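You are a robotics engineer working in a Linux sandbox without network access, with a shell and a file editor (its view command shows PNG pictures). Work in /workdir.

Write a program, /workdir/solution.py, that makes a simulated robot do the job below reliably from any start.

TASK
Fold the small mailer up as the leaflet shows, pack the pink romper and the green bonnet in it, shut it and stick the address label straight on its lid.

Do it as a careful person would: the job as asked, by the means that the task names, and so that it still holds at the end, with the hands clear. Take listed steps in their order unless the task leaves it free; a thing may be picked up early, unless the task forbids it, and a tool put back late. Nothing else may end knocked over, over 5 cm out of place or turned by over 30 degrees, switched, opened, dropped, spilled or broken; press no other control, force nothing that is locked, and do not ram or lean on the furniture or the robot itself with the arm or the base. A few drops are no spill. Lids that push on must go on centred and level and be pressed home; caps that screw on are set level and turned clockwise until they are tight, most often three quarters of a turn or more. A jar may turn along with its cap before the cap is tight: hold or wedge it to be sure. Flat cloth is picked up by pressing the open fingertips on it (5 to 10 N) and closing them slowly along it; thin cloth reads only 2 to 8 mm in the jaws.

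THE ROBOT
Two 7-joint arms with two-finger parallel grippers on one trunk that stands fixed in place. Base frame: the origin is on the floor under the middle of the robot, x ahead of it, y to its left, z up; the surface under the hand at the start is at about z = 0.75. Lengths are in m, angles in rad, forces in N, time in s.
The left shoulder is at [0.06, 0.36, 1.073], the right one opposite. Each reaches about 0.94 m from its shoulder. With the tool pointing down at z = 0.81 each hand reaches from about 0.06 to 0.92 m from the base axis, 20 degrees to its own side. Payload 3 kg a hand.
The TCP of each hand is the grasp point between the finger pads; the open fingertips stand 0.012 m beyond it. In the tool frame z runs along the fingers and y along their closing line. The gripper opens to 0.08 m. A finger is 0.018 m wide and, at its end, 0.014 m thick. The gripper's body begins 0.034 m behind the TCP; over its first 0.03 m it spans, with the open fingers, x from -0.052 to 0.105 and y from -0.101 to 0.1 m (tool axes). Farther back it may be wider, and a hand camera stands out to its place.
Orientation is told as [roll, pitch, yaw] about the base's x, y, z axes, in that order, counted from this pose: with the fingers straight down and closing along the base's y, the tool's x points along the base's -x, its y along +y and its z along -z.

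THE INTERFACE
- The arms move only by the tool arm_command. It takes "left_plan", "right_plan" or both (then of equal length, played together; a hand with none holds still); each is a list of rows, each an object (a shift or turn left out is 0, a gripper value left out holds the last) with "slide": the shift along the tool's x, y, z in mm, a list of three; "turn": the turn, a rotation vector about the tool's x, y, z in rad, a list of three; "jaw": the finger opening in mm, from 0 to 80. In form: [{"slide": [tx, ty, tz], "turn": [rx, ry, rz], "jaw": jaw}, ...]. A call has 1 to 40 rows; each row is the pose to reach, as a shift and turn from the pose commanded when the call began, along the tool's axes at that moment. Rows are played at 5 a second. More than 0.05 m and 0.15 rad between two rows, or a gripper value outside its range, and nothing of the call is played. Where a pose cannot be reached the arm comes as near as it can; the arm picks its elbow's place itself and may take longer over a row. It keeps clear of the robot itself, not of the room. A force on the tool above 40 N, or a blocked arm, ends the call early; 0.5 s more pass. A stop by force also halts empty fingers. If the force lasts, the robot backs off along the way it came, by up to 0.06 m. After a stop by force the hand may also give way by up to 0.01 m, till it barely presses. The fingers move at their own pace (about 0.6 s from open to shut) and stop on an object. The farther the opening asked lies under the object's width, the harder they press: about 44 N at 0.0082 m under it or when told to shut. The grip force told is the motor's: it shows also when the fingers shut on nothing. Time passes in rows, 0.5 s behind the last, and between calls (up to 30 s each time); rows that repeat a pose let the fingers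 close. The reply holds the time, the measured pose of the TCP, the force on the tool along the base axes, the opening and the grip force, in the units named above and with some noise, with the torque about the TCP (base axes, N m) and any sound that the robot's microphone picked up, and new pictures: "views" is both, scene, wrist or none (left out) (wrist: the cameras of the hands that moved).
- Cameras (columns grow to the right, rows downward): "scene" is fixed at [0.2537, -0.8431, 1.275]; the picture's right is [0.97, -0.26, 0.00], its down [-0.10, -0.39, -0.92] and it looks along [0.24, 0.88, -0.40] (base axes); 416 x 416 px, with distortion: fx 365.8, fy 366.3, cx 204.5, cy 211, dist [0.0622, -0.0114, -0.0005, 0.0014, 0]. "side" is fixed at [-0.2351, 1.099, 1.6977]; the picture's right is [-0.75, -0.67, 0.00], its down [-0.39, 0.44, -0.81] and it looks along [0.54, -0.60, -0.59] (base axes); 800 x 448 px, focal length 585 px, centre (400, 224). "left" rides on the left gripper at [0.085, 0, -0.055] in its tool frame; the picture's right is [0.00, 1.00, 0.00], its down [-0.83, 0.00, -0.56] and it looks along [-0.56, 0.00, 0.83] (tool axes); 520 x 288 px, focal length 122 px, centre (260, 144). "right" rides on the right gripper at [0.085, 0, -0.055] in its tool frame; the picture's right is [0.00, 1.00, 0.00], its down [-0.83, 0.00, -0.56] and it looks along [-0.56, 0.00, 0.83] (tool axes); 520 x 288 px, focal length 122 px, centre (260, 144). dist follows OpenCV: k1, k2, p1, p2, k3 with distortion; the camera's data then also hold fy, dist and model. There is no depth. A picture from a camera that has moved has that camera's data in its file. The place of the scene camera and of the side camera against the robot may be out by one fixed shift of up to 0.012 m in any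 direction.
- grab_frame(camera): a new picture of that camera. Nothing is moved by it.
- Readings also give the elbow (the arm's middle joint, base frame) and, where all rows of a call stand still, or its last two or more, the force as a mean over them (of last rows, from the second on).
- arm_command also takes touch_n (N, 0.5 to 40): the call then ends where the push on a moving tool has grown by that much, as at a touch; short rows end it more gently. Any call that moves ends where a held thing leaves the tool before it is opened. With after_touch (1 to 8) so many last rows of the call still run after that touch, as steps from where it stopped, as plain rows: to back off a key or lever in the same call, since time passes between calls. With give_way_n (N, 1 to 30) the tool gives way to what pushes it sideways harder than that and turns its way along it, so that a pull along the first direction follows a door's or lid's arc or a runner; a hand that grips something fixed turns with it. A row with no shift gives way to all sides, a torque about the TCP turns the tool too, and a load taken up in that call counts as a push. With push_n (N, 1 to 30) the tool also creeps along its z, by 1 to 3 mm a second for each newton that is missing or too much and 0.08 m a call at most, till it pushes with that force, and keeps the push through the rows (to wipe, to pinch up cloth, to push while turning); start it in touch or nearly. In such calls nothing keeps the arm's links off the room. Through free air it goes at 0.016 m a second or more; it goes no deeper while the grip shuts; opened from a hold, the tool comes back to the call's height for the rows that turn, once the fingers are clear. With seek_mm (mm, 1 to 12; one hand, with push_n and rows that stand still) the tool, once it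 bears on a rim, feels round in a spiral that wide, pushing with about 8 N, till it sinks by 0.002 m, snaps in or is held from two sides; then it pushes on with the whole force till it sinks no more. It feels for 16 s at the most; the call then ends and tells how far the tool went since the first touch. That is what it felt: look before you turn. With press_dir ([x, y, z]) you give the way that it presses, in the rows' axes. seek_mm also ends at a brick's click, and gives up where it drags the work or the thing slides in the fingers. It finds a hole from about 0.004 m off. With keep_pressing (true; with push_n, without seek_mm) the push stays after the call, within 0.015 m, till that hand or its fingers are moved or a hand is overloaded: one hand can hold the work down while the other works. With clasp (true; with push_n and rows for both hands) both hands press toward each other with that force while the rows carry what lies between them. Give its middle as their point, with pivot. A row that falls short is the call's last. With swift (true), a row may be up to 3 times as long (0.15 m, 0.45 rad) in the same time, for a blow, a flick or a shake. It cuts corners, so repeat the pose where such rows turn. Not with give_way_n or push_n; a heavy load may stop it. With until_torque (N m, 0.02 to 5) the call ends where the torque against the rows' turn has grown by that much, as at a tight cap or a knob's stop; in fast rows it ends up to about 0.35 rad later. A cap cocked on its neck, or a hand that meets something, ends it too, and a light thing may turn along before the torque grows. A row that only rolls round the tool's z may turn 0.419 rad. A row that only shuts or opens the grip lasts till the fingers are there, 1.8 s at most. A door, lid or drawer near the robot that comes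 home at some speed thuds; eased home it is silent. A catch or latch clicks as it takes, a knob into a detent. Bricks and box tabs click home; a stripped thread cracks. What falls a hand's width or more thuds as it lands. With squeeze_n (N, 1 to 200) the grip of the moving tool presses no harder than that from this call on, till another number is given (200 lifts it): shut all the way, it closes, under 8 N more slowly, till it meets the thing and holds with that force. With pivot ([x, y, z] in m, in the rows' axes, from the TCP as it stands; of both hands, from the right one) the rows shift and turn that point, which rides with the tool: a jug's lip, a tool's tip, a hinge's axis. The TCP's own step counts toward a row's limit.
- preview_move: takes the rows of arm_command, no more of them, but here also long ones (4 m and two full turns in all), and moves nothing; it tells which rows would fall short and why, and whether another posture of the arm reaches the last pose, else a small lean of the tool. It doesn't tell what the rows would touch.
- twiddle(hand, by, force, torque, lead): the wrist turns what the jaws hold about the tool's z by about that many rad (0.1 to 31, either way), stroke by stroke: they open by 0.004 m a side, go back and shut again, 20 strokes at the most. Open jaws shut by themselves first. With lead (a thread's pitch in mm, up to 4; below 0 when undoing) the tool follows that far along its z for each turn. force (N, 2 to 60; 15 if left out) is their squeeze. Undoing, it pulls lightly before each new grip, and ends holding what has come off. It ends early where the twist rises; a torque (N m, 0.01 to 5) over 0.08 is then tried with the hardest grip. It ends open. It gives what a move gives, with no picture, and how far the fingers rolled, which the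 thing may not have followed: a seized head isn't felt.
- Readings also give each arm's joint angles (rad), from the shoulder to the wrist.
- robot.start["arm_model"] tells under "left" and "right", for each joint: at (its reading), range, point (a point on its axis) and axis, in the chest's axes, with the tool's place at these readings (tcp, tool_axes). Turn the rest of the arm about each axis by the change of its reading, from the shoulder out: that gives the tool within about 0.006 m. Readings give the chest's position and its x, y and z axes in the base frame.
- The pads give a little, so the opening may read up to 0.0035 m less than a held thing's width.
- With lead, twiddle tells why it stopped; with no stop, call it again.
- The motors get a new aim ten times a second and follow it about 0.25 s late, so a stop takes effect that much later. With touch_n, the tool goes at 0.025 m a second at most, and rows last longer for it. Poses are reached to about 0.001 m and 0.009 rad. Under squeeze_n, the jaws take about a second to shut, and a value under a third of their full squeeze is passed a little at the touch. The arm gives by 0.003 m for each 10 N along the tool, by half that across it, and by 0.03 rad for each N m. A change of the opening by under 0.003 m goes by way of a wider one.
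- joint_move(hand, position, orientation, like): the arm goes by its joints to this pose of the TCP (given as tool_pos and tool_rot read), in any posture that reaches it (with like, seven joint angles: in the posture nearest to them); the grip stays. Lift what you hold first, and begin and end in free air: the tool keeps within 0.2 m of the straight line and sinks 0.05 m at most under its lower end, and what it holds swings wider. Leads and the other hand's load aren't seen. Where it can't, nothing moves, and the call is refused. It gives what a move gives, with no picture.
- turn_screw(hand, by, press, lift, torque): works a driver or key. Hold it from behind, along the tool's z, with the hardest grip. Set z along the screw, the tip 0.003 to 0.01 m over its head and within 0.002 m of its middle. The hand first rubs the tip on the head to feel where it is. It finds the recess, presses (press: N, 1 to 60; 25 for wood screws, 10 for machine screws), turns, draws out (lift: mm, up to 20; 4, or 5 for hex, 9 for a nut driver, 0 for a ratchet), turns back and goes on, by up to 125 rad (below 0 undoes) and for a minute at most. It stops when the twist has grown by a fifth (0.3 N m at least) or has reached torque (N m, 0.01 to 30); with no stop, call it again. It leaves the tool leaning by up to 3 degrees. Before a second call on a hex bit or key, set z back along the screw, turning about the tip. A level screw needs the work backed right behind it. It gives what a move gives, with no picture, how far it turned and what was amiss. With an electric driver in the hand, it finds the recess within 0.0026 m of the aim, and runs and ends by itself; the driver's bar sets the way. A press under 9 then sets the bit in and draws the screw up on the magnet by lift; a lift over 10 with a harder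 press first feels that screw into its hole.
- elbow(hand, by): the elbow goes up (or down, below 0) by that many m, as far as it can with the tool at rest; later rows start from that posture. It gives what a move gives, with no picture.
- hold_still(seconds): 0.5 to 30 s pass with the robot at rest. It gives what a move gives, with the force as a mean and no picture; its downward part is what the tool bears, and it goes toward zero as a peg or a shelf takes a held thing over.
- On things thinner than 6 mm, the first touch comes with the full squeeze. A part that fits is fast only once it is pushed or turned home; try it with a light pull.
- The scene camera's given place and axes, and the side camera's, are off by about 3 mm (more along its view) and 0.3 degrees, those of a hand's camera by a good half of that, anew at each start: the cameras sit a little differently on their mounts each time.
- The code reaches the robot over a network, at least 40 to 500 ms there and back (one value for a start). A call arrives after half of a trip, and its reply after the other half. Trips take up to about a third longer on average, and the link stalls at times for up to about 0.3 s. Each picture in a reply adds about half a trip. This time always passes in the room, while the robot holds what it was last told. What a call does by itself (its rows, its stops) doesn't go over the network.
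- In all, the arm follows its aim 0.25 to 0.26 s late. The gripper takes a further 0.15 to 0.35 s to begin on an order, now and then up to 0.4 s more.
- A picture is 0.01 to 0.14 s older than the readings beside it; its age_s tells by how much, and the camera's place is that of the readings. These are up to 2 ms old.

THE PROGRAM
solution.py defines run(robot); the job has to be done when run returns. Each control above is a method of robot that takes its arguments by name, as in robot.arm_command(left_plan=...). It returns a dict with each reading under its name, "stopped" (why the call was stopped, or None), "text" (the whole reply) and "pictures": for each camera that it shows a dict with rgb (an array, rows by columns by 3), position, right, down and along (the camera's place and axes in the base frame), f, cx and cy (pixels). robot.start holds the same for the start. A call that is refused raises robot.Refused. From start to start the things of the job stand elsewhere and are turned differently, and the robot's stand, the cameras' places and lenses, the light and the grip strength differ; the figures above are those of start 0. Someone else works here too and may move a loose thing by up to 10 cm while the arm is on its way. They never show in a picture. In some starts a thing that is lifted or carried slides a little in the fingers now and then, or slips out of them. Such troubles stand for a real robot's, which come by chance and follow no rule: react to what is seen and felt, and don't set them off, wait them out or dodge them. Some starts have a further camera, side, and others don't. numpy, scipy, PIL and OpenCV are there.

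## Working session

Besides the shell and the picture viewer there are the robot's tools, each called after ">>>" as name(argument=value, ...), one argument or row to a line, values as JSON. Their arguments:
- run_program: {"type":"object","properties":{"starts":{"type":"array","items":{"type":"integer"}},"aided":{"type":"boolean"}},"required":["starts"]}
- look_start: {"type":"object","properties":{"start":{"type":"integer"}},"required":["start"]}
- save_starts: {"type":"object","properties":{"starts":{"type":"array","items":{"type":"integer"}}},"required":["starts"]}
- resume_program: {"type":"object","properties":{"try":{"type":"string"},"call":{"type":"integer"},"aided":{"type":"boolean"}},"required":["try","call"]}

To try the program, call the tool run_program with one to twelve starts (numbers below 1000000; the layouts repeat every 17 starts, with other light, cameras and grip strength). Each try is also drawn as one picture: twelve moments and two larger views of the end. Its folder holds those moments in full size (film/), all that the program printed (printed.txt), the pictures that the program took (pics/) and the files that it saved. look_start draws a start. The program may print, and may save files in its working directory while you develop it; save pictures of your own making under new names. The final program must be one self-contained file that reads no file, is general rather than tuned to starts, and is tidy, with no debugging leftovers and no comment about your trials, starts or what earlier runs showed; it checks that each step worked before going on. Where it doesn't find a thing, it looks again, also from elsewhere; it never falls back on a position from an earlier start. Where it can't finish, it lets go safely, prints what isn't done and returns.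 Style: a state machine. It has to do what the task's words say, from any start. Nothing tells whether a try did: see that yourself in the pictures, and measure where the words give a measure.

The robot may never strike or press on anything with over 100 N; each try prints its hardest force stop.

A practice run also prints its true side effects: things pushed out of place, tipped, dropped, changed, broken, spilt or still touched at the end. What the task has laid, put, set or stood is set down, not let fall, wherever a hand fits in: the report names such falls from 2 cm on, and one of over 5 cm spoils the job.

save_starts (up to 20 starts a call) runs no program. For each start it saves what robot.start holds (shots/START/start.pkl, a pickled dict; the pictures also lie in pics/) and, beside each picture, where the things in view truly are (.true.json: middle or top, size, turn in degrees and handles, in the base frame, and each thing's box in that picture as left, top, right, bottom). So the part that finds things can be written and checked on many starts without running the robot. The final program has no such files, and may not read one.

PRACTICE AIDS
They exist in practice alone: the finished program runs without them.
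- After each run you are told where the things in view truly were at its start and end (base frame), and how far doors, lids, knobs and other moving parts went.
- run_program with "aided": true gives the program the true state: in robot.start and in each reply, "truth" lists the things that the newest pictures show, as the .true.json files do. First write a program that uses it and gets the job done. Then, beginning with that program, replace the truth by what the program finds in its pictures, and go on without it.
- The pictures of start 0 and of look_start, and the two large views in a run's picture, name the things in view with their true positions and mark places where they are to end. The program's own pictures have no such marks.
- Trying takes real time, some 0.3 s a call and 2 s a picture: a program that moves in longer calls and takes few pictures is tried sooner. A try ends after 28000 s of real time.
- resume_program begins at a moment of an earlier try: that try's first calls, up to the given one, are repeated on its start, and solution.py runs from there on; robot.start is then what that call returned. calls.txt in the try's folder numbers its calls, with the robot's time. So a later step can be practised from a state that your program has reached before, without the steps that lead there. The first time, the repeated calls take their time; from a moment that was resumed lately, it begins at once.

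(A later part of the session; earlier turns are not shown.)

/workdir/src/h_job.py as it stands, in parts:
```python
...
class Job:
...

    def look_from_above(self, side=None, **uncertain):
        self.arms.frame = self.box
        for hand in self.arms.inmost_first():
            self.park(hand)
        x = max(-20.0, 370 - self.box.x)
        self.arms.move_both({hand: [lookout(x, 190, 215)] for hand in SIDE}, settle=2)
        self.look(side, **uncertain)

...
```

>>> run_program(
  starts=[141,128,136,146,133,134],
  aided=true,
)

```text
start 141: the program ran to its end; ended at 409 s after 196 calls; force stops 0; side effects: none; picture: runs/085_start141/film.png
truly, at the start (base frame, m): small mailer middle [0.547, -0.1, 0.751], turned -90.0 degrees; pink romper middle [0.591, 0.241, 0.758], turned 6.0 degrees; small mailer inside top [0.551, -0.1, 0.753], turned -90.0 degrees; green bonnet middle [0.513, 0.367, 0.759], turned -85.0 degrees; address label middle [0.547, -0.46, 0.825], turned -90.0 degrees; label feeder middle [0.59, -0.46, 0.787], turned -90.0 degrees; small mailer right inner wall middle [0.547, -0.307, 0.751], turned to -0.0 degrees (shut 90.0, open 0.0); small mailer right wall top middle [0.547, -0.272, 0.751], turned to -0.0 degrees (shut 90.0, open 0.0); small mailer right outer wall middle [0.547, -0.236, 0.751], turned to -0.0 degrees (shut 90.0, open 0.0); small mailer right back ear middle [0.626, -0.221, 0.751], turned to 0.0 degrees (shut 90.0, open 0.0); small mailer left inner wall middle [0.547, 0.107, 0.751], turned to -0.0 degrees (shut 90.0, open 0.0); small mailer right lid wing middle [0.707, -0.216, 0.751], turned to 0.0 degrees (shut 90.0, open 0.0); small mailer left wall top middle [0.547, 0.072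, 0.751], turned to -0.0 degrees (shut 90.0, open 0.0); small mailer right front ear middle [0.467, -0.221, 0.751], turned to -0.0 degrees (shut 90.0, open 0.0); bagged navy top middle [0.817, 0.327, 0.782], turned -88.0 degrees; small mailer left outer wall middle [0.547, 0.036, 0.751], turned to -0.0 degrees (shut 90.0, open 0.0)
truly, at the end (base frame, m): small mailer middle [0.549, -0.073, 0.751], turned -90.0 degrees; pink romper middle [0.591, 0.241, 0.758], turned 6.0 degrees; small mailer inside top [0.553, -0.073, 0.753], turned -90.0 degrees; green bonnet middle [0.513, 0.367, 0.759], turned -85.0 degrees; address label middle [0.547, -0.46, 0.825], turned -90.0 degrees; small mailer right lid wing middle [0.597, -0.189, 0.863], turned to 0.0 degrees (shut 90.0, open 0.0); small mailer left lid wing middle [0.597, 0.043, 0.863], turned to 0.0 degrees (shut 90.0, open 0.0); small mailer right wall top middle [0.548, -0.173, 0.817], turned to 79.3 degrees (shut 90.0, open 0.0); small mailer tuck flap middle [0.596, -0.073, 0.939], turned to 0.9 degrees (shut 90.0, open 0.0); small mailer right outer wall middle [0.548, -0.176, 0.784], turned to 89.6 degrees (shut 90.0, open 0.0); small mailer right front ear middle [0.516, -0.173, 0.786], turned to 89.5 degrees (shut 90.0, open 0.0); small mailer left front ear middle [0.495, 0.048, 0.782], turned to -0.7 degrees (shut 90.0, open 0.0); small mailer right inner wall middle [0.548, -0.169, 0.786], turned to 100.0 degrees (shut 90.0, open 0.0); small mailer left back ear middle [0.598, 0.048, 0.782], turned to -0.9 degrees (shut 90.0, open 0.0); small mailer right back ear middle [0.576, -0.173, 0.783], turned to 89.4 degrees (shut 90.0, open 0.0); small mailer left inner wall middle [0.549, 0.134, 0.753], turned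 to 1.0 degrees (shut 90.0, open 0.0)
truly, parts that move: small mailer right inner wall turns from 90 (shut) to 0 (open) degrees: -0 at the start, -0 to 111.6 on the way, 100 at the end; small mailer right wall top turns from 90 (shut) to 0 (open) degrees: -0 at the start, -0 to 93.1 on the way, 79.3 at the end; small mailer right outer wall turns from 90 (shut) to 0 (open) degrees: -0 at the start, -0 to 90.4 on the way, 89.6 at the end; small mailer right back ear turns from 90 (shut) to 0 (open) degrees: 0 at the start, -1.1 to 143.7 on the way, 89.4 at the end; small mailer left inner wall turns from 90 (shut) to 0 (open) degrees: -0 at the start, -0 to 2.7 on the way, 1 at the end; small mailer right lid wing turns from 90 (shut) to 0 (open) degrees: 0 at the start, 0 to 0.3 on the way, 0 at the end; small mailer left wall top turns from 90 (shut) to 0 (open) degrees: -0 at the start, -0.8 to 3.2 on the way, 0.9 at the end; small mailer right front ear turns from 90 (shut) to 0 (open) degrees: -0 at the start, -6.8 to 147 on the way, 89.5 at the end
TROUBLE fold_right 132 injected trouble
Could not fold and lock the right wall: injected trouble.
END fold_left t=408 wall=799

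start 128: the program ran to its end; ended at 451 s after 212 calls; force stops 0; side effects: none; picture: runs/085_start128/film.png
truly, at the start (base frame, m): small mailer middle [0.488, -0.049, 0.751], turned -91.0 degrees; pink romper middle [0.526, 0.274, 0.758], turned 7.0 degrees; small mailer inside top [0.492, -0.049, 0.753], turned -91.0 degrees; green bonnet middle [0.495, 0.393, 0.759], turned 9.0 degrees; address label middle [0.458, -0.452, 0.825], turned -81.0 degrees; small mailer right back ear middle [0.565, -0.171, 0.751], turned to 0.0 degrees (shut 90.0, open 0.0); small mailer left inner wall middle [0.492, 0.158, 0.751], turned to -0.0 degrees (shut 90.0, open 0.0); small mailer right wall top middle [0.485, -0.221, 0.751], turned to -0.0 degrees (shut 90.0, open 0.0); small mailer left wall top middle [0.491, 0.123, 0.751], turned to -0.0 degrees (shut 90.0, open 0.0); small mailer right outer wall middle [0.485, -0.185, 0.751], turned to -0.0 degrees (shut 90.0, open 0.0); small mailer right inner wall middle [0.484, -0.256, 0.751], turned to -0.0 degrees (shut 90.0, open 0.0); small mailer right lid wing middle [0.646, -0.167, 0.751], turned to 0.0 degrees (shut 90.0, open 0.0); small mailer left outer wall middle [0.49, 0.087, 0.751], turned to -0.0 degrees (shut 90.0, open 0.0); small mailer left back ear middle [0.57, 0.071, 0.751], turned to 0.0 degrees (shut 90.0, open 0.0); small mailer right front ear middle [0.406, -0.169, 0.751], turned to -0.0 degrees (shut 90.0, open 0.0); small mailer back wall middle [0.569, -0.05, 0.751], turned to -0.0 degrees (shut 90.0, open 0.0)
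truly, at the end (base frame, m): small mailer middle [0.485, -0.137, 0.793], turned -70.0 degrees; pink romper middle [0.526, 0.274, 0.758], turned 7.0 degrees; small mailer inside top [0.488, -0.136, 0.79], turned -70.0 degrees; green bonnet middle [0.495, 0.393, 0.759], turned 9.0 degrees; address label middle [0.458, -0.452, 0.825], turned -81.0 degrees; small mailer right front ear middle [0.531, -0.233, 0.841], turned to 71.8 degrees (shut 90.0, open 0.0); small mailer front wall middle [0.482, -0.138, 0.857], turned to 77.4 degrees (shut 90.0, open 0.0); small mailer right inner wall middle [0.594, -0.249, 0.832], turned to 82.4 degrees (shut 90.0, open 0.0); small mailer right wall top middle [0.574, -0.269, 0.816], turned to -7.0 degrees (shut 90.0, open 0.0); small mailer right outer wall middle [0.546, -0.25, 0.804], turned to 41.5 degrees (shut 90.0, open 0.0); small mailer right back ear middle [0.574, -0.215, 0.772], turned to 78.5 degrees (shut 90.0, open 0.0); small mailer right lid wing middle [0.646, -0.2, 0.776], turned to 0.1 degrees (shut 90.0, open 0.0); small mailer tuck flap middle [0.667, -0.07, 0.817], turned to 1.0 degrees (shut 90.0, open 0.0); small mailer left front ear middle [0.439, -0.024, 0.856], turned to -0.8 degrees (shut 90.0, open 0.0); small mailer lid middle [0.607, -0.092, 0.777], turned to 32.1 degrees (shut 90.0, open 0.0); small mailer back wall middle [0.539, -0.116, 0.752], turned to 58.2 degrees (shut 90.0, open 0.0)
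truly, parts that move: small mailer right back ear turns from 90 (shut) to 0 (open) degrees: 0 at the start, -1.2 to 140.6 on the way, 78.5 at the end; small mailer left inner wall turns from 90 (shut) to 0 (open) degrees: -0 at the start, -0 to 2.8 on the way, 1.1 at the end; small mailer right wall top turns from 90 (shut) to 0 (open) degrees: -0 at the start, -38.3 to 91 on the way, -7 at the end; small mailer left wall top turns from 90 (shut) to 0 (open) degrees: -0 at the start, -0.8 to 3.6 on the way, 1 at the end; small mailer right outer wall turns from 90 (shut) to 0 (open) degrees: -0 at the start, -0 to 90.4 on the way, 41.5 at the end; small mailer right inner wall turns from 90 (shut) to 0 (open) degrees: -0 at the start, -0 to 143.9 on the way, 82.4 at the end; small mailer right lid wing turns from 90 (shut) to 0 (open) degrees: 0 at the start, 0 to 0.3 on the way, 0.1 at the end; small mailer left outer wall turns from 90 (shut) to 0 (open) degrees: -0 at the start, -0 to 2.7 on the way, 0.3 at the end
TROUBLE fold_right 139 injected trouble
Could not fold and lock the right wall: injected trouble.
TROUBLE fold_right 200 the right wall's tab did not click home
Could not fold and lock the right wall: the right wall's tab did not click home.
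Could not fold and lock the right wall: the mailer does not look as it should.
Not done: fold and lock the right wall; fold and lock the left wall; pack the romper; pack the bonnet; fold the tuck flap and the left wing; fold the right wing; shut the lid; take the label; lay the label on the lid; rub the label down; set the front and back walls square.
END fold_right t=450 wall=880

start 136: the program ran to its end; ended at 513 s after 210 calls; force stops 0; side effects: none; picture: runs/085_start136/film.png
truly, at the start (base frame, m): small mailer middle [0.341, 0.1, 0.751], turned -88.0 degrees; pink romper middle [0.355, 0.414, 0.758], turned -3.0 degrees; small mailer inside top [0.345, 0.101, 0.753], turned -88.0 degrees; green bonnet middle [0.319, 0.537, 0.759], turned 48.0 degrees; address label middle [0.291, -0.298, 0.825], turned -80.0 degrees; small mailer right lid wing middle [0.505, -0.01, 0.751], turned to 0.0 degrees (shut 90.0, open 0.0); small mailer left inner wall middle [0.333, 0.307, 0.751], turned to -0.0 degrees (shut 90.0, open 0.0); small mailer tuck flap middle [0.577, 0.109, 0.751], turned to -0.0 degrees (shut 90.0, open 0.0); small mailer right back ear middle [0.424, -0.018, 0.751], turned to 0.0 degrees (shut 90.0, open 0.0); small mailer lid middle [0.501, 0.106, 0.751], turned to -0.0 degrees (shut 90.0, open 0.0); bagged navy top middle [0.617, 0.527, 0.782], turned -88.0 degrees; small mailer left wall top middle [0.335, 0.272, 0.751], turned to -0.0 degrees (shut 90.0, open 0.0); small mailer back wall middle [0.422, 0.103, 0.751], turned to -0.0 degrees (shut 90.0, open 0.0); small mailer left outer wall middle [0.336, 0.236, 0.751], turned to -0.0 degrees (shut 90.0, open 0.0); small mailer left back ear middle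 [0.416, 0.224, 0.751], turned to 0.0 degrees (shut 90.0, open 0.0); small mailer right outer wall middle [0.346, -0.036, 0.751], turned to -0.0 degrees (shut 90.0, open 0.0)
truly, at the end (base frame, m): small mailer middle [0.411, -0.038, 0.794], turned -83.0 degrees; pink romper middle [0.355, 0.414, 0.758], turned -3.0 degrees; small mailer inside top [0.414, -0.038, 0.791], turned -83.0 degrees; green bonnet middle [0.319, 0.537, 0.759], turned 48.0 degrees; address label middle [0.291, -0.298, 0.825], turned -80.0 degrees; small mailer right inner wall middle [0.492, -0.173, 0.831], turned to 81.3 degrees (shut 90.0, open 0.0); small mailer right front ear middle [0.435, -0.144, 0.847], turned to 68.7 degrees (shut 90.0, open 0.0); small mailer tuck flap middle [0.601, -0.016, 0.819], turned to 1.0 degrees (shut 90.0, open 0.0); small mailer front wall middle [0.408, -0.039, 0.861], turned to 69.3 degrees (shut 90.0, open 0.0); small mailer right wall top middle [0.468, -0.188, 0.816], turned to -4.4 degrees (shut 90.0, open 0.0); small mailer right lid wing middle [0.551, -0.139, 0.777], turned to 0.8 degrees (shut 90.0, open 0.0); small mailer right outer wall middle [0.444, -0.164, 0.805], turned to 40.8 degrees (shut 90.0, open 0.0); small mailer lid middle [0.538, -0.024, 0.777], turned to 33.4 degrees (shut 90.0, open 0.0); small mailer right back ear middle [0.478, -0.134, 0.773], turned to 81.6 degrees (shut 90.0, open 0.0); small mailer back wall middle [0.467, -0.032, 0.752], turned to 60.2 degrees (shut 90.0, open 0.0); small mailer left inner wall middle [0.391, 0.167, 0.796], turned to 1.1 degrees (shut 90.0, open 0.0)
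truly, parts that move: small mailer right lid wing turns from 90 (shut) to 0 (open) degrees: 0 at the start, 0 to 0.8 on the way, 0.8 at the end; small mailer left inner wall turns from 90 (shut) to 0 (open) degrees: -0 at the start, -0 to 2.4 on the way, 1.1 at the end; small mailer tuck flap turns from 90 (shut) to 0 (open) degrees: -0 at the start, -5.1 to 4.3 on the way, 1 at the end; small mailer right back ear turns from 90 (shut) to 0 (open) degrees: 0 at the start, -1.1 to 138.2 on the way, 81.6 at the end; small mailer lid turns from 90 (shut) to 0 (open) degrees: -0 at the start, -0 to 74.1 on the way, 33.4 at the end; small mailer left wall top turns from 90 (shut) to 0 (open) degrees: -0 at the start, -0.8 to 3 on the way, 0.9 at the end; small mailer back wall turns from 90 (shut) to 0 (open) degrees: -0 at the start, -0 to 91.1 on the way, 60.2 at the end; small mailer left outer wall turns from 90 (shut) to 0 (open) degrees: -0 at the start, -0.1 to 2.7 on the way, 0.1 at the end
TROUBLE fold_right 139 injected trouble
Could not fold and lock the right wall: injected trouble.
TROUBLE fold_right 198 the right wall's tab did not click home
Could not fold and lock the right wall: the right wall's tab did not click home.
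Could not fold and lock the right wall: the mailer does not look as it should.
Not done: fold and lock the right wall; fold and lock the left wall; pack the romper; pack the bonnet; fold the tuck flap and the left wing; fold the right wing; shut the lid; take the label; lay the label on the lid; rub the label down; set the front and back walls square.
END fold_right t=513 wall=1032

start 146: the program ran to its end; ended at 434 s after 212 calls; force stops 0; side effects: none; picture: runs/085_start146/film.png
truly, at the start (base frame, m): small mailer middle [0.347, 0.1, 0.751], turned -90.0 degrees; pink romper middle [0.339, 0.425, 0.758], turned -15.0 degrees; small mailer inside top [0.351, 0.1, 0.753], turned -90.0 degrees; green bonnet middle [0.352, 0.58, 0.759], turned -179.0 degrees; address label middle [0.293, -0.284, 0.825], turned -71.0 degrees; small mailer lid middle [0.507, 0.1, 0.751], turned to -0.0 degrees (shut 90.0, open 0.0); small mailer right lid wing middle [0.507, -0.016, 0.751], turned to 0.0 degrees (shut 90.0, open 0.0); small mailer back wall middle [0.428, 0.1, 0.751], turned to -0.0 degrees (shut 90.0, open 0.0); small mailer right back ear middle [0.426, -0.021, 0.751], turned to 0.0 degrees (shut 90.0, open 0.0); small mailer tuck flap middle [0.583, 0.1, 0.751], turned to -0.0 degrees (shut 90.0, open 0.0); small mailer right outer wall middle [0.347, -0.036, 0.751], turned to -0.0 degrees (shut 90.0, open 0.0); small mailer left lid wing middle [0.507, 0.216, 0.751], turned to 0.0 degrees (shut 90.0, open 0.0); small mailer right wall top middle [0.347, -0.072, 0.751], turned to -0.0 degrees (shut 90.0, open 0.0); small mailer left back ear middle [0.426, 0.221, 0.751], turned to 0.0 degrees (shut 90.0, open 0.0); small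 mailer right inner wall middle [0.347, -0.107, 0.751], turned to -0.0 degrees (shut 90.0, open 0.0); small mailer front wall middle [0.266, 0.1, 0.751], turned to 0.0 degrees (shut 90.0, open 0.0)
truly, at the end (base frame, m): small mailer middle [0.553, 0.076, 0.751], turned -91.0 degrees; pink romper middle [0.339, 0.425, 0.758], turned -15.0 degrees; small mailer inside top [0.557, 0.076, 0.753], turned -91.0 degrees; green bonnet middle [0.352, 0.58, 0.759], turned -179.0 degrees; address label middle [0.293, -0.284, 0.825], turned -71.0 degrees; small mailer left lid wing middle [0.6, 0.191, 0.863], turned to 0.3 degrees (shut 90.0, open 0.0); small mailer right lid wing middle [0.597, -0.041, 0.863], turned to 0.0 degrees (shut 90.0, open 0.0); small mailer right wall top middle [0.552, -0.025, 0.817], turned to 81.3 degrees (shut 90.0, open 0.0); small mailer tuck flap middle [0.596, 0.075, 0.939], turned to -0.3 degrees (shut 90.0, open 0.0); small mailer left front ear middle [0.5, 0.197, 0.782], turned to -0.6 degrees (shut 90.0, open 0.0); small mailer right outer wall middle [0.552, -0.028, 0.784], turned to 89.6 degrees (shut 90.0, open 0.0); small mailer right front ear middle [0.519, -0.024, 0.786], turned to 89.8 degrees (shut 90.0, open 0.0); small mailer right inner wall middle [0.552, -0.021, 0.786], turned to 98.0 degrees (shut 90.0, open 0.0); small mailer left back ear middle [0.603, 0.196, 0.782], turned to -0.9 degrees (shut 90.0, open 0.0); small mailer right back ear middle [0.579, -0.025, 0.782], turned to 89.4 degrees (shut 90.0, open 0.0); small mailer left inner wall middle [0.555, 0.282, 0.753], turned to 0.9 degrees (shut 90.0, open 0.0)
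truly, parts that move: small mailer lid turns from 90 (shut) to 0 (open) degrees: -0 at the start, -0 to 11.9 on the way, 1.3 at the end; small mailer right lid wing turns from 90 (shut) to 0 (open) degrees: 0 at the start, 0 to 0.1 on the way, 0 at the end; small mailer back wall turns from 90 (shut) to 0 (open) degrees: -0 at the start, -0 to 91.1 on the way, 91 at the end; small mailer right back ear turns from 90 (shut) to 0 (open) degrees: 0 at the start, -1.1 to 140.3 on the way, 89.4 at the end; small mailer tuck flap turns from 90 (shut) to 0 (open) degrees: -0 at the start, -0.7 to 2.8 on the way, -0.3 at the end; small mailer right outer wall turns from 90 (shut) to 0 (open) degrees: -0 at the start, -0 to 90.4 on the way, 89.6 at the end; small mailer left lid wing turns from 90 (shut) to 0 (open) degrees: 0 at the start, 0 to 0.4 on the way, 0.3 at the end; small mailer right wall top turns from 90 (shut) to 0 (open) degrees: -0 at the start, -0 to 96.1 on the way, 81.3 at the end
TROUBLE fold_right 143 injected trouble
Could not fold and lock the right wall: injected trouble.
END fold_left t=433 wall=892

start 133: the program ran to its end; ended at 429 s after 201 calls; force stops 0; side effects: none; picture: runs/085_start133/film.png
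truly, at the start (base frame, m): small mailer middle [0.395, -0.05, 0.751], turned -90.0 degrees; pink romper middle [0.43, 0.255, 0.758], turned 0.0 degrees; small mailer inside top [0.399, -0.05, 0.753], turned -90.0 degrees; green bonnet middle [0.389, 0.383, 0.759], turned -106.0 degrees; address label middle [0.357, -0.414, 0.825], turned -98.0 degrees; small mailer right back ear middle [0.475, -0.171, 0.751], turned to 0.0 degrees (shut 90.0, open 0.0); small mailer right lid wing middle [0.555, -0.164, 0.751], turned to 0.0 degrees (shut 90.0, open 0.0); small mailer right wall top middle [0.396, -0.222, 0.751], turned to -0.0 degrees (shut 90.0, open 0.0); small mailer right inner wall middle [0.396, -0.257, 0.751], turned to -0.0 degrees (shut 90.0, open 0.0); small mailer right outer wall middle [0.396, -0.186, 0.751], turned to -0.0 degrees (shut 90.0, open 0.0); small mailer back wall middle [0.476, -0.049, 0.751], turned to -0.0 degrees (shut 90.0, open 0.0); small mailer lid middle [0.555, -0.049, 0.751], turned to -0.0 degrees (shut 90.0, open 0.0); label feeder middle [0.4, -0.42, 0.787], turned -98.0 degrees; small mailer right front ear middle [0.316, -0.172, 0.751], turned to -0.0 degrees (shut 90.0, open 0.0); small mailer tuck flap middle [0.631, -0.048, 0.751], turned to -0.0 degrees (shut 90.0, open 0.0); small mailer front wall middle [0.314, -0.051, 0.751], turned to 0.0 degrees (shut 90.0, open 0.0)
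truly, at the end (base frame, m): small mailer middle [0.55, -0.033, 0.751], turned -91.0 degrees; pink romper middle [0.43, 0.255, 0.758], turned 0.0 degrees; small mailer inside top [0.554, -0.033, 0.753], turned -91.0 degrees; green bonnet middle [0.389, 0.383, 0.759], turned -106.0 degrees; address label middle [0.357, -0.414, 0.825], turned -98.0 degrees; small mailer left lid wing middle [0.598, 0.082, 0.863], turned to 0.0 degrees (shut 90.0, open 0.0); small mailer right lid wing middle [0.594, -0.149, 0.863], turned to 0.0 degrees (shut 90.0, open 0.0); small mailer right wall top middle [0.548, -0.133, 0.817], turned to 79.6 degrees (shut 90.0, open 0.0); small mailer tuck flap middle [0.594, -0.034, 0.939], turned to -0.2 degrees (shut 90.0, open 0.0); small mailer left front ear middle [0.498, 0.089, 0.782], turned to -0.6 degrees (shut 90.0, open 0.0); small mailer right outer wall middle [0.548, -0.137, 0.784], turned to 89.6 degrees (shut 90.0, open 0.0); small mailer right front ear middle [0.516, -0.133, 0.786], turned to 89.4 degrees (shut 90.0, open 0.0); small mailer right inner wall middle [0.548, -0.129, 0.786], turned to 99.7 degrees (shut 90.0, open 0.0); small mailer left back ear middle [0.601, 0.087, 0.782], turned to -1.0 degrees (shut 90.0, open 0.0); small mailer right back ear middle [0.575, -0.134, 0.782], turned to 89.4 degrees (shut 90.0, open 0.0); small mailer left inner wall middle [0.554, 0.174, 0.753], turned to 0.8 degrees (shut 90.0, open 0.0)
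truly, parts that move: small mailer right back ear turns from 90 (shut) to 0 (open) degrees: 0 at the start, -1.2 to 136.7 on the way, 89.4 at the end; small mailer right lid wing turns from 90 (shut) to 0 (open) degrees: 0 at the start, 0 to 0.3 on the way, 0 at the end; small mailer right wall top turns from 90 (shut) to 0 (open) degrees: -0 at the start, -0 to 94.3 on the way, 79.6 at the end; small mailer right inner wall turns from 90 (shut) to 0 (open) degrees: -0 at the start, -0 to 111.6 on the way, 99.7 at the end; small mailer right outer wall turns from 90 (shut) to 0 (open) degrees: -0 at the start, -0 to 90.4 on the way, 89.6 at the end; small mailer back wall turns from 90 (shut) to 0 (open) degrees: -0 at the start, -0 to 133.3 on the way, 90.7 at the end; small mailer lid turns from 90 (shut) to 0 (open) degrees: -0 at the start, -0 to 11.9 on the way, 1.1 at the end; small mailer right front ear turns from 90 (shut) to 0 (open) degrees: -0 at the start, -6.5 to 138.8 on the way, 89.4 at the end
TROUBLE fold_right 142 injected trouble
Could not fold and lock the right wall: injected trouble.
END fold_left t=428 wall=819

start 134: the program ran to its end; ended at 460 s after 227 calls; force stops 0; side effects: none; picture: runs/085_start134/film.png
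truly, at the start (base frame, m): small mailer middle [0.597, -0.05, 0.751], turned -90.0 degrees; pink romper middle [0.623, 0.268, 0.758], turned 0.0 degrees; small mailer inside top [0.601, -0.05, 0.753], turned -90.0 degrees; green bonnet middle [0.571, 0.374, 0.759], turned 162.0 degrees; address label middle [0.584, -0.423, 0.825], turned -94.0 degrees; small mailer left inner wall middle [0.597, 0.157, 0.751], turned to -0.0 degrees (shut 90.0, open 0.0); small mailer right back ear middle [0.676, -0.171, 0.751], turned to 0.0 degrees (shut 90.0, open 0.0); small mailer right outer wall middle [0.597, -0.186, 0.751], turned to -0.0 degrees (shut 90.0, open 0.0); small mailer left wall top middle [0.597, 0.122, 0.751], turned to -0.0 degrees (shut 90.0, open 0.0); small mailer right wall top middle [0.597, -0.222, 0.751], turned to -0.0 degrees (shut 90.0, open 0.0); small mailer right inner wall middle [0.597, -0.257, 0.751], turned to -0.0 degrees (shut 90.0, open 0.0); small mailer right lid wing middle [0.757, -0.166, 0.751], turned to 0.0 degrees (shut 90.0, open 0.0); small mailer left outer wall middle [0.597, 0.086, 0.751], turned to -0.0 degrees (shut 90.0, open 0.0); small mailer back wall middle [0.678, -0.05, 0.751], turned to -0.0 degrees (shut 90.0, open 0.0); small mailer right front ear middle [0.518, -0.171, 0.751], turned to -0.0 degrees (shut 90.0, open 0.0); small mailer lid middle [0.757, -0.05, 0.751], turned to -0.0 degrees (shut 90.0, open 0.0)
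truly, at the end (base frame, m): small mailer middle [0.527, -0.025, 0.751], turned -91.0 degrees; pink romper middle [0.623, 0.268, 0.758], turned 0.0 degrees; small mailer inside top [0.531, -0.026, 0.753], turned -91.0 degrees; green bonnet middle [0.571, 0.374, 0.759], turned 162.0 degrees; address label middle [0.584, -0.423, 0.825], turned -94.0 degrees; small mailer right lid wing middle [0.594, -0.142, 0.859], turned to 0.0 degrees (shut 90.0, open 0.0); small mailer left lid wing middle [0.596, 0.09, 0.859], turned to 0.0 degrees (shut 90.0, open 0.0); small mailer right wall top middle [0.526, -0.126, 0.817], turned to 81.6 degrees (shut 90.0, open 0.0); small mailer tuck flap middle [0.592, -0.026, 0.936], turned to 0.1 degrees (shut 90.0, open 0.0); small mailer left front ear middle [0.475, 0.096, 0.782], turned to -0.7 degrees (shut 90.0, open 0.0); small mailer right outer wall middle [0.526, -0.129, 0.784], turned to 89.5 degrees (shut 90.0, open 0.0); small mailer right front ear middle [0.494, -0.125, 0.786], turned to 89.3 degrees (shut 90.0, open 0.0); small mailer right inner wall middle [0.527, -0.122, 0.786], turned to 97.7 degrees (shut 90.0, open 0.0); small mailer right back ear middle [0.565, -0.126, 0.788], turned to 89.2 degrees (shut 90.0, open 0.0); small mailer left back ear middle [0.587, 0.095, 0.781], turned to -0.9 degrees (shut 90.0, open 0.0); small mailer left inner wall middle [0.529, 0.181, 0.753], turned to 0.9 degrees (shut 90.0, open 0.0)
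truly, parts that move: small mailer left inner wall turns from 90 (shut) to 0 (open) degrees: -0 at the start, -0 to 3 on the way, 0.9 at the end; small mailer right back ear turns from 90 (shut) to 0 (open) degrees: 0 at the start, -1.1 to 139 on the way, 89.2 at the end; small mailer right outer wall turns from 90 (shut) to 0 (open) degrees: -0 at the start, -0 to 90.5 on the way, 89.5 at the end; small mailer left wall top turns from 90 (shut) to 0 (open) degrees: -0 at the start, -0.8 to 3.4 on the way, 0.9 at the end; small mailer right wall top turns from 90 (shut) to 0 (open) degrees: -0 at the start, -0 to 92.7 on the way, 81.6 at the end; small mailer right inner wall turns from 90 (shut) to 0 (open) degrees: -0 at the start, -0 to 113.6 on the way, 97.7 at the end; small mailer right lid wing turns from 90 (shut) to 0 (open) degrees: 0 at the start, 0 to 0.3 on the way, 0 at the end; small mailer left outer wall turns from 90 (shut) to 0 (open) degrees: -0 at the start, -0 to 2.7 on the way, 0.2 at the end
TROUBLE fold_right 133 injected trouble
Could not fold and lock the right wall: injected trouble.
TROUBLE fold_right 161 the tuck flap is not between the fingers
Could not fold and lock the right wall: the tuck flap is not between the fingers.
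END fold_left t=459 wall=926
```

```bash
cd /workdir && for s in 128 136 134 141; do echo == $s; sed -n '/INJECT/,$p' runs/085_start$s/trace.txt | grep -E "INJ|LOOK|carry:1123|let_go_wall:1112|hold_back|catch|latch|pinch_side|TROUB" | sed -E 's/ (lbe|lfe|li|lo|lt|rw|lw)-?[0-9]+\b//g; s/F\((-?[01]) (-?[01]) (-?[01])\)//g; s/look_from_above/lfa/' | cut -c1-190 | head -19; done
```

```text
== 128
   INJECT side -1 mode 0
!! TROUBLE injected trouble
   LOOK 147 1.4s err(0.4 2.3 -0.3) mis 0.004/0.020 fr-8 ba+10 rfe-12 rbe+6 ro-0 rt-8 ri+9  true(548.6 -10.4 1.0) rbe79 rfe85 ri23 ro51 rt51 box(549 -10 0) y1 t0
157 t354 carry:1123  L(-57.1 69.6 37.9)F(-3 1 10)w2.6  [ba77 fr78 LID1 rfe85 box(554 -22 0) y0 t0]
   LOOK 159 0.4s err(-0.4 2.7 -0.4) mis 0.003/0.006 ba+0  true(554.3 -21.8 0.1) ba77 fr78 LID1 ri23 box(554 -22 1) y0 t0
164 t362 let_go_wall:1112  L(-97.3 91.4 147.5)w29.9  [fr78 LID1 ri23 box(552 -22 0) y0 t0]
165 t364 hold_back_upright:1433  L(91.5 60.6 191.4)w80.2  [ba77 fr78 LID1 ri23 rt51 box(552 -22 0) y0 t0]
166 t366 hold_back_upright:1434  L(91.5 60.6 191.4)w2.7  [ba76 fr78 LID1 ri23 rt51 box(552 -22 0) y0 t0]
167 t369 hold_back_upright:1437  L(41.7 59.8 196.5)w2.7  [ba88 fr78 LID2 ri23 rt51 tu2 box(546 -23 1) y0 t0]
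168 t371 catch_curled_flap:1416  R(-19.9 -200.7 199.3)w0.0  [ba87 LID2 rbe83 rfe85 ri23 ro48 rt51 tu2 box(545 -23 1) y0 t0]
   LOOK 169 0.9s err(-0.1 0.5 -0.1) mis 0.004/0.004 fr-5 ba+1  true(545.3 -22.9 -0.1) ba87 LID2 rbe83 rfe85 ri23 ro48 rt51 tu2 box(545 -23 1) y0 t0
172 t376 catch_curled_flap:1421  R(-13.2 -145.3 69.7)w80.1  [ba87 fr78 LID2 rbe82 rfe85 ri28 ro43 rt63 tu2 box(545 -23 1) y0 t0]
173 t378 catch_curled_flap:1422  R(-11.7 -89.1 68.3)w80.1  [ba88 fr78 LID2 rbe87 rfe85 ri23 ro70 rt52 tu2 box(545 -23 1) y0 t0]
174 t380 catch_curled_flap:1423  R(-11.0 -81.9 60.9)w59.3 STOP stopped in row 6 (right hand): the held thing left the tool; the commanded pose is now the measured one  [ba89 fr78 LID2 rbe88 
175 t381 catch_curled_flap:1423  L(51.0 61.6 197.0)w2.6  [ba88 fr78 LID2 rbe89 rfe87 ri21 ro83 rt45 tu2 box(546 -23 1) y0 t0]
176 t383 catch_curled_flap:1423  R(-11.4 -84.7 53.9)F(-0 -2 0)w60.4  [ba88 fr78 LID2 rbe88 rfe87 ri22 ro82 rt51 tu2 box(546 -23 1) y0 t0]
177 t384 latch:1448  R(-11.9 -84.2 55.2)w60.4
178 t386 latch:1448  l(51.0 62.6 198.2)F(-0 4 2)w2.5 R(-12.6 -84.6 39.0)F(-0 -4 -1)w57.1  [ba88 fr78 LID2 rbe88 rfe86 ri45 ro80 rt44 tu2 box(546 -21 2) y-1 t1]
179 t388 latch:1448  l(51.9 63.9 198.8)F(0 5 2)w2.5 R(-10.6 -87.3 29.8)F(1 -7 6)w49.4  [ba89 fr78 LID2 rbe88 rfe85 ri99 ro76 rt3 tu1 box(548 -18 2) y-1 t1]
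== 136
   INJECT side -1 mode 0
!! TROUBLE injected trouble
   LOOK 147 1.4s err(-1.0 1.7 -0.3) mis 0.000/0.008 fr-8 ba+5 rfe-14 rbe+5 ro-1 rt-16 ri+20  true(558.6 95.1 1.0) rbe82 rfe82 ri21 ro51 rt53 box(559 95 0) y1 t0
157 t404 carry:1123  L(-55.8 70.2 38.9)F(-4 2 12)w2.7  [ba77 fr78 LID1 rfe82 box(556 83 1) y0 t0]
   LOOK 159 0.5s err(-0.3 1.1 -0.2) mis 0.000/0.001 ba+1  true(555.7 82.9 -0.1) ba77 fr78 LID1 ri21 box(556 83 1) y0 t0
164 t414 let_go_wall:1112  L(-94.5 88.5 147.8)w29.7  [ba76 fr78 LID1 ri21 box(557 82 0) y0 t0]
165 t417 hold_back_upright:1433  L(90.6 59.7 195.1)w79.9  [ba76 fr78 LID1 ri21 box(557 82 0) y0 t0]
166 t419 hold_back_upright:1434  L(90.6 59.6 195.2)w3.1  [ba77 fr78 LID1 ri21 box(556 82 1) y0 t0]
167 t422 hold_back_upright:1437  L(41.8 60.1 199.4)F(1 -2 4)w3.1  [ba89 fr78 LID2 ri21 tu1 box(552 82 1) y0 t0]
168 t424 catch_curled_flap:1416  l(41.7 60.4 199.4)F(1 -0 4)w3.1 R(-20.9 -199.3 201.6)w0.0  [ba89 LID2 rbe85 rfe82 ri21 ro49 rt53 tu1 box(551 82 0) y0 t0]
   LOOK 169 0.5s err(0.4 -0.1 0.0) mis 0.000/0.000 fr-4 ba+1  true(551.3 82.5 -0.3) ba89 LID2 rbe85 rfe82 ri21 ro49 rt53 tu1 box(551 83 1) y0 t0
172 t430 catch_curled_flap:1421  l(45.8 62.1 199.4)F(0 -0 4)w3.1 R(-11.1 -142.7 69.4)w79.8  [ba89 fr78 LID2 rbe84 rfe82 ri26 ro45 rt64 tu1 box(551 83 0) y0 t0]
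173 t433 catch_curled_flap:1422  l(46.0 62.7 199.6)F(-1 0 4)w3.1 R(-11.7 -86.6 68.6)F(1 -2 -0)w80.0  [ba89 fr78 LID2 rbe88 rfe84 ri21 ro72 rt54 tu1 box(551 83 0) y0 t0]
174 t437 catch_curled_flap:1423  l(46.2 62.5 200.1)F(1 2 3)w3.1 R(-12.3 -81.8 52.4)w62.8  [ba90 fr78 LID2 rbe89 rfe88 ri130 ro84 rt-28 tu2 box(549 79 4) y0 t2]
175 t439 latch:1448  l(46.4 62.6 200.2)F(1 2 4)w3.0 R(-12.6 -81.2 54.5)w63.5  [ba90 fr78 LID2 rbe89 rfe88 ri126 ro85 rt-25 tu2 box(548 78 5) y0 t3]
176 t441 latch:1448  l(46.0 62.7 199.2)F(0 2 2)w3.0 R(-12.2 -80.9 42.0)F(-0 -4 3)w61.3  [ba89 fr78 LID2 rbe89 rfe87 ri134 ro82 rt-26 tu1 box(551 83 0) y0 t0]
177 t443 latch:1448  l(46.3 63.7 199.7)F(-0 4 4)w3.0 R(-13.8 -84.3 27.4)F(-2 -5 2)w49.3  [ba90 fr78 LID2 rbe89 rfe87 ri114 ro81 rt-14 tu1 box(552 85 1) y-1 t0]
178 t445 pinch_side:1467  l(46.7 64.2 200.0)F(-1 5 4)w3.0 R(-13.6 -94.2 25.4)F(-1 -4 1)w43.8  [ba90 fr78 LID2 rbe88 rfe83 ri130 ro70 rt-22 box(552 86 1) y-1 t0]
179 t448 pinch_side:1468  l(46.2 62.9 199.6)F(0 2 4)w3.0 R(-12.5 -99.5 26.8)F(-1 -2 -0)w43.8  [ba90 fr78 LID2 rbe88 rfe83 ri126 ro68 rt-16 box(553 82 2) y0 t1]
== 134
   INJECT side -1 mode 1
!! TROUBLE injected trouble
   LOOK 142 1.3s err(-1.5 0.6 -0.3) mis 0.001/0.088 fr-4 ba+19 rfe-12 rbe-25 ro+3 rt+8 ri-53  true(552.0 -15.9 0.0) rbe90 rfe89 ri109 ro90 rt70 tu-1 box(552 -16 0) y0 t0
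152 t342 carry:1123  L(-57.4 70.2 39.1)F(-2 3 10)w2.7  [ba91 fr79 LID1 rfe89 ri109 box(553 -22 1) y0 t1]
   LOOK 154 0.4s err(1.7 -0.0 0.3) mis 0.001/0.004 ba+2  true(553.6 -21.6 -0.3) ba91 fr79 LID1 rt70 box(554 -22 1) y0 t1
159 t349 let_go_wall:1112  L(-94.8 90.4 148.4)w29.8  [ba79 fr78 LID1 tu-1 box(554 -23 0) y0 t0]
160 t351 hold_back_upright:1433  L(42.6 59.5 209.2)F(3 2 18)w79.9  [ba78 fr78 LID1 ri63 rt50 box(554 -23 1) y0 t0]
161 t353 hold_back_upright:1434  L(39.4 60.2 201.3)F(0 2 7)w0.0  [ba72 fr78 LID46 ri63 rt50 tu11 box(556 -24 15) y0 t17]
!! TROUBLE the tuck flap is not between the fingers
   LOOK 166 1.6s err(-0.2 1.9 0.1) mis 0.010/0.063 fr-0 ba-9 rfe-4 rbe-45 ro+1 rt-8 ri+7  true(551.9 -22.9 -1.0) rbe82 rfe82 ri63 ro51 rt50 tu3 box(552 -23 0) y-1 t0
176 t374 carry:1123  L(-58.4 69.6 37.9)F(-0 -1 7)w2.8  [ba73 fr78 LID20 rfe81 ri63 box(552 -24 1) y-1 t0]
   LOOK 178 0.6s err(-1.0 1.3 -0.0) mis 0.002/0.001 ba+10  true(552.3 -23.8 -0.5) ba73 fr78 LID20 rt50 box(552 -24 1) y-1 t0
183 t382 let_go_wall:1112  L(-92.9 88.8 148.6)w29.8  [ba73 fr78 LID20 tu3 box(549 -25 0) y-1 t0]
184 t384 hold_back_upright:1433  L(72.7 60.5 195.2)w80.1  [ba73 fr78 LID20 ri63 rt50 tu3 box(549 -25 0) y-1 t0]
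185 t386 hold_back_upright:1434  L(73.0 60.9 195.1)w2.4  [ba70 fr78 LID15 ri63 rt50 box(532 -25 5) y-1 t4]
186 t388 hold_back_upright:1437  L(40.8 59.9 196.9)F(0 -1 3)w2.4  [ba73 fr78 LID19 ri63 rt50 box(530 -26 1) y-1 t0]
187 t390 catch_curled_flap:1416  R(-20.6 -199.4 199.8)w0.0  [ba73 LID19 rbe82 rfe81 ri63 ro51 rt50 box(530 -26 1) y-1 t0]
   LOOK 188 0.7s err(-1.0 2.8 -0.0) mis 0.010/0.002 fr-4 ba+11  true(529.7 -25.8 -0.4) ba73 LID19 rbe82 rfe81 ri63 ro51 rt50 box(530 -26 1) y-1 t0
191 t394 catch_curled_flap:1421  l(63.6 60.7 196.6)F(1 -0 3)w2.4 R(-10.9 -142.0 67.3)w79.8  [ba73 fr78 LID20 rbe82 rfe81 ri63 ro51 rt50 box(529 -26 1) y-1 t0]
== 141
   INJECT side -1 mode 1
!! TROUBLE injected trouble
   LOOK 141 1.1s err(-0.8 2.2 -0.5) mis 0.001/0.018 fr-8 ba+7 rfe-5 rbe+3 ro-1 rt-1 ri-3  true(553.6 -64.9 1.0) rbe85 rfe87 ri60 ro51 rt53 box(554 -65 0) y1 t0
151 t335 carry:1123  L(-57.6 68.2 39.2)F(-2 -0 10)w2.8  [ba77 fr78 LID1 rfe87 ri60 box(554 -73 1) y0 t0]
   LOOK 153 0.4s err(0.1 1.6 -0.2) mis 0.009/0.010 ba+1  true(554.3 -73.1 0.1) ba77 fr78 LID1 rt53 box(554 -73 1) y0 t0
158 t342 let_go_wall:1112  L(-96.5 89.6 147.4)w29.6  [ba77 fr78 LID1 box(554 -74 0) y0 t0]
159 t345 hold_back_upright:1433  L(88.7 59.9 192.0)w79.8  [ba77 fr78 LID1 ri60 rt53 box(554 -74 0) y0 t0]
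160 t346 hold_back_upright:1434  L(88.7 60.0 192.1)w2.8  [ba77 fr78 LID1 ri60 rt53 box(553 -74 0) y0 t0]
161 t349 hold_back_upright:1437  L(41.0 60.4 196.8)w2.8  [ba89 fr78 LID2 ri60 rt53 tu1 box(549 -73 1) y0 t0]
162 t351 catch_curled_flap:1416  R(-20.0 -199.4 200.2)w0.3  [ba89 LID2 rbe85 rfe87 ri60 ro51 rt53 tu1 box(548 -73 1) y0 t0]
   LOOK 163 0.6s err(-1.3 2.5 -0.4) mis 0.003/0.003 fr-2 ba+1  true(548.3 -72.9 -0.1) ba89 LID2 rbe85 rfe87 ri60 ro51 rt53 tu1 box(548 -73 1) y0 t0
166 t355 catch_curled_flap:1421  R(-11.4 -141.1 67.6)w80.0  [ba89 fr78 LID1 rbe85 rfe87 ri60 ro51 rt53 tu1 box(547 -73 1) y0 t0]
167 t358 catch_curled_flap:1422  R(-11.9 -86.6 68.8)w80.0  [ba89 fr78 LID2 rbe88 rfe87 ri60 ro75 rt53 tu1 box(547 -72 1) y0 t0]
168 t361 catch_curled_flap:1423  R(-12.4 -82.3 54.8)w59.9  [ba88 fr78 LID2 rbe89 rfe88 ri61 ro85 rt53 tu2 box(545 -72 1) y0 t0]
169 t362 latch:1448  R(-12.4 -82.5 55.7)w59.9
170 t364 latch:1448  R(-12.4 -81.5 39.8)w54.6  [ba88 fr78 LID2 rbe89 rfe89 ri73 ro88 rt53 tu2 box(545 -72 1) y0 t0]
171 t366 latch:1448  l(48.0 60.0 196.8)F(-1 2 2)w2.7 R(-12.6 -83.5 26.9)F(0 -2 0)w47.6  [ba88 fr78 LID2 rbe89 rfe89 ri76 ro89 rt63 tu1 box(545 -72 1) y-1 t0]
172 t367 pinch_side:1467  R(-12.3 -92.3 26.7)w28.3  [ba88 fr78 LID3 rbe90 rfe90 ri89 ro90 rt67 tu1 box(546 -72 1) y-1 t0]
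173 t369 pinch_side:1468  l(48.5 61.2 197.2)F(0 3 2)w2.7 R(-11.8 -100.2 27.0)F(0 -2 0)w9.0  [ba88 fr78 LID2 rbe90 rfe90 ri112 ro90 rt68 tu1 box(547 -71 1) y-1 t0]
```

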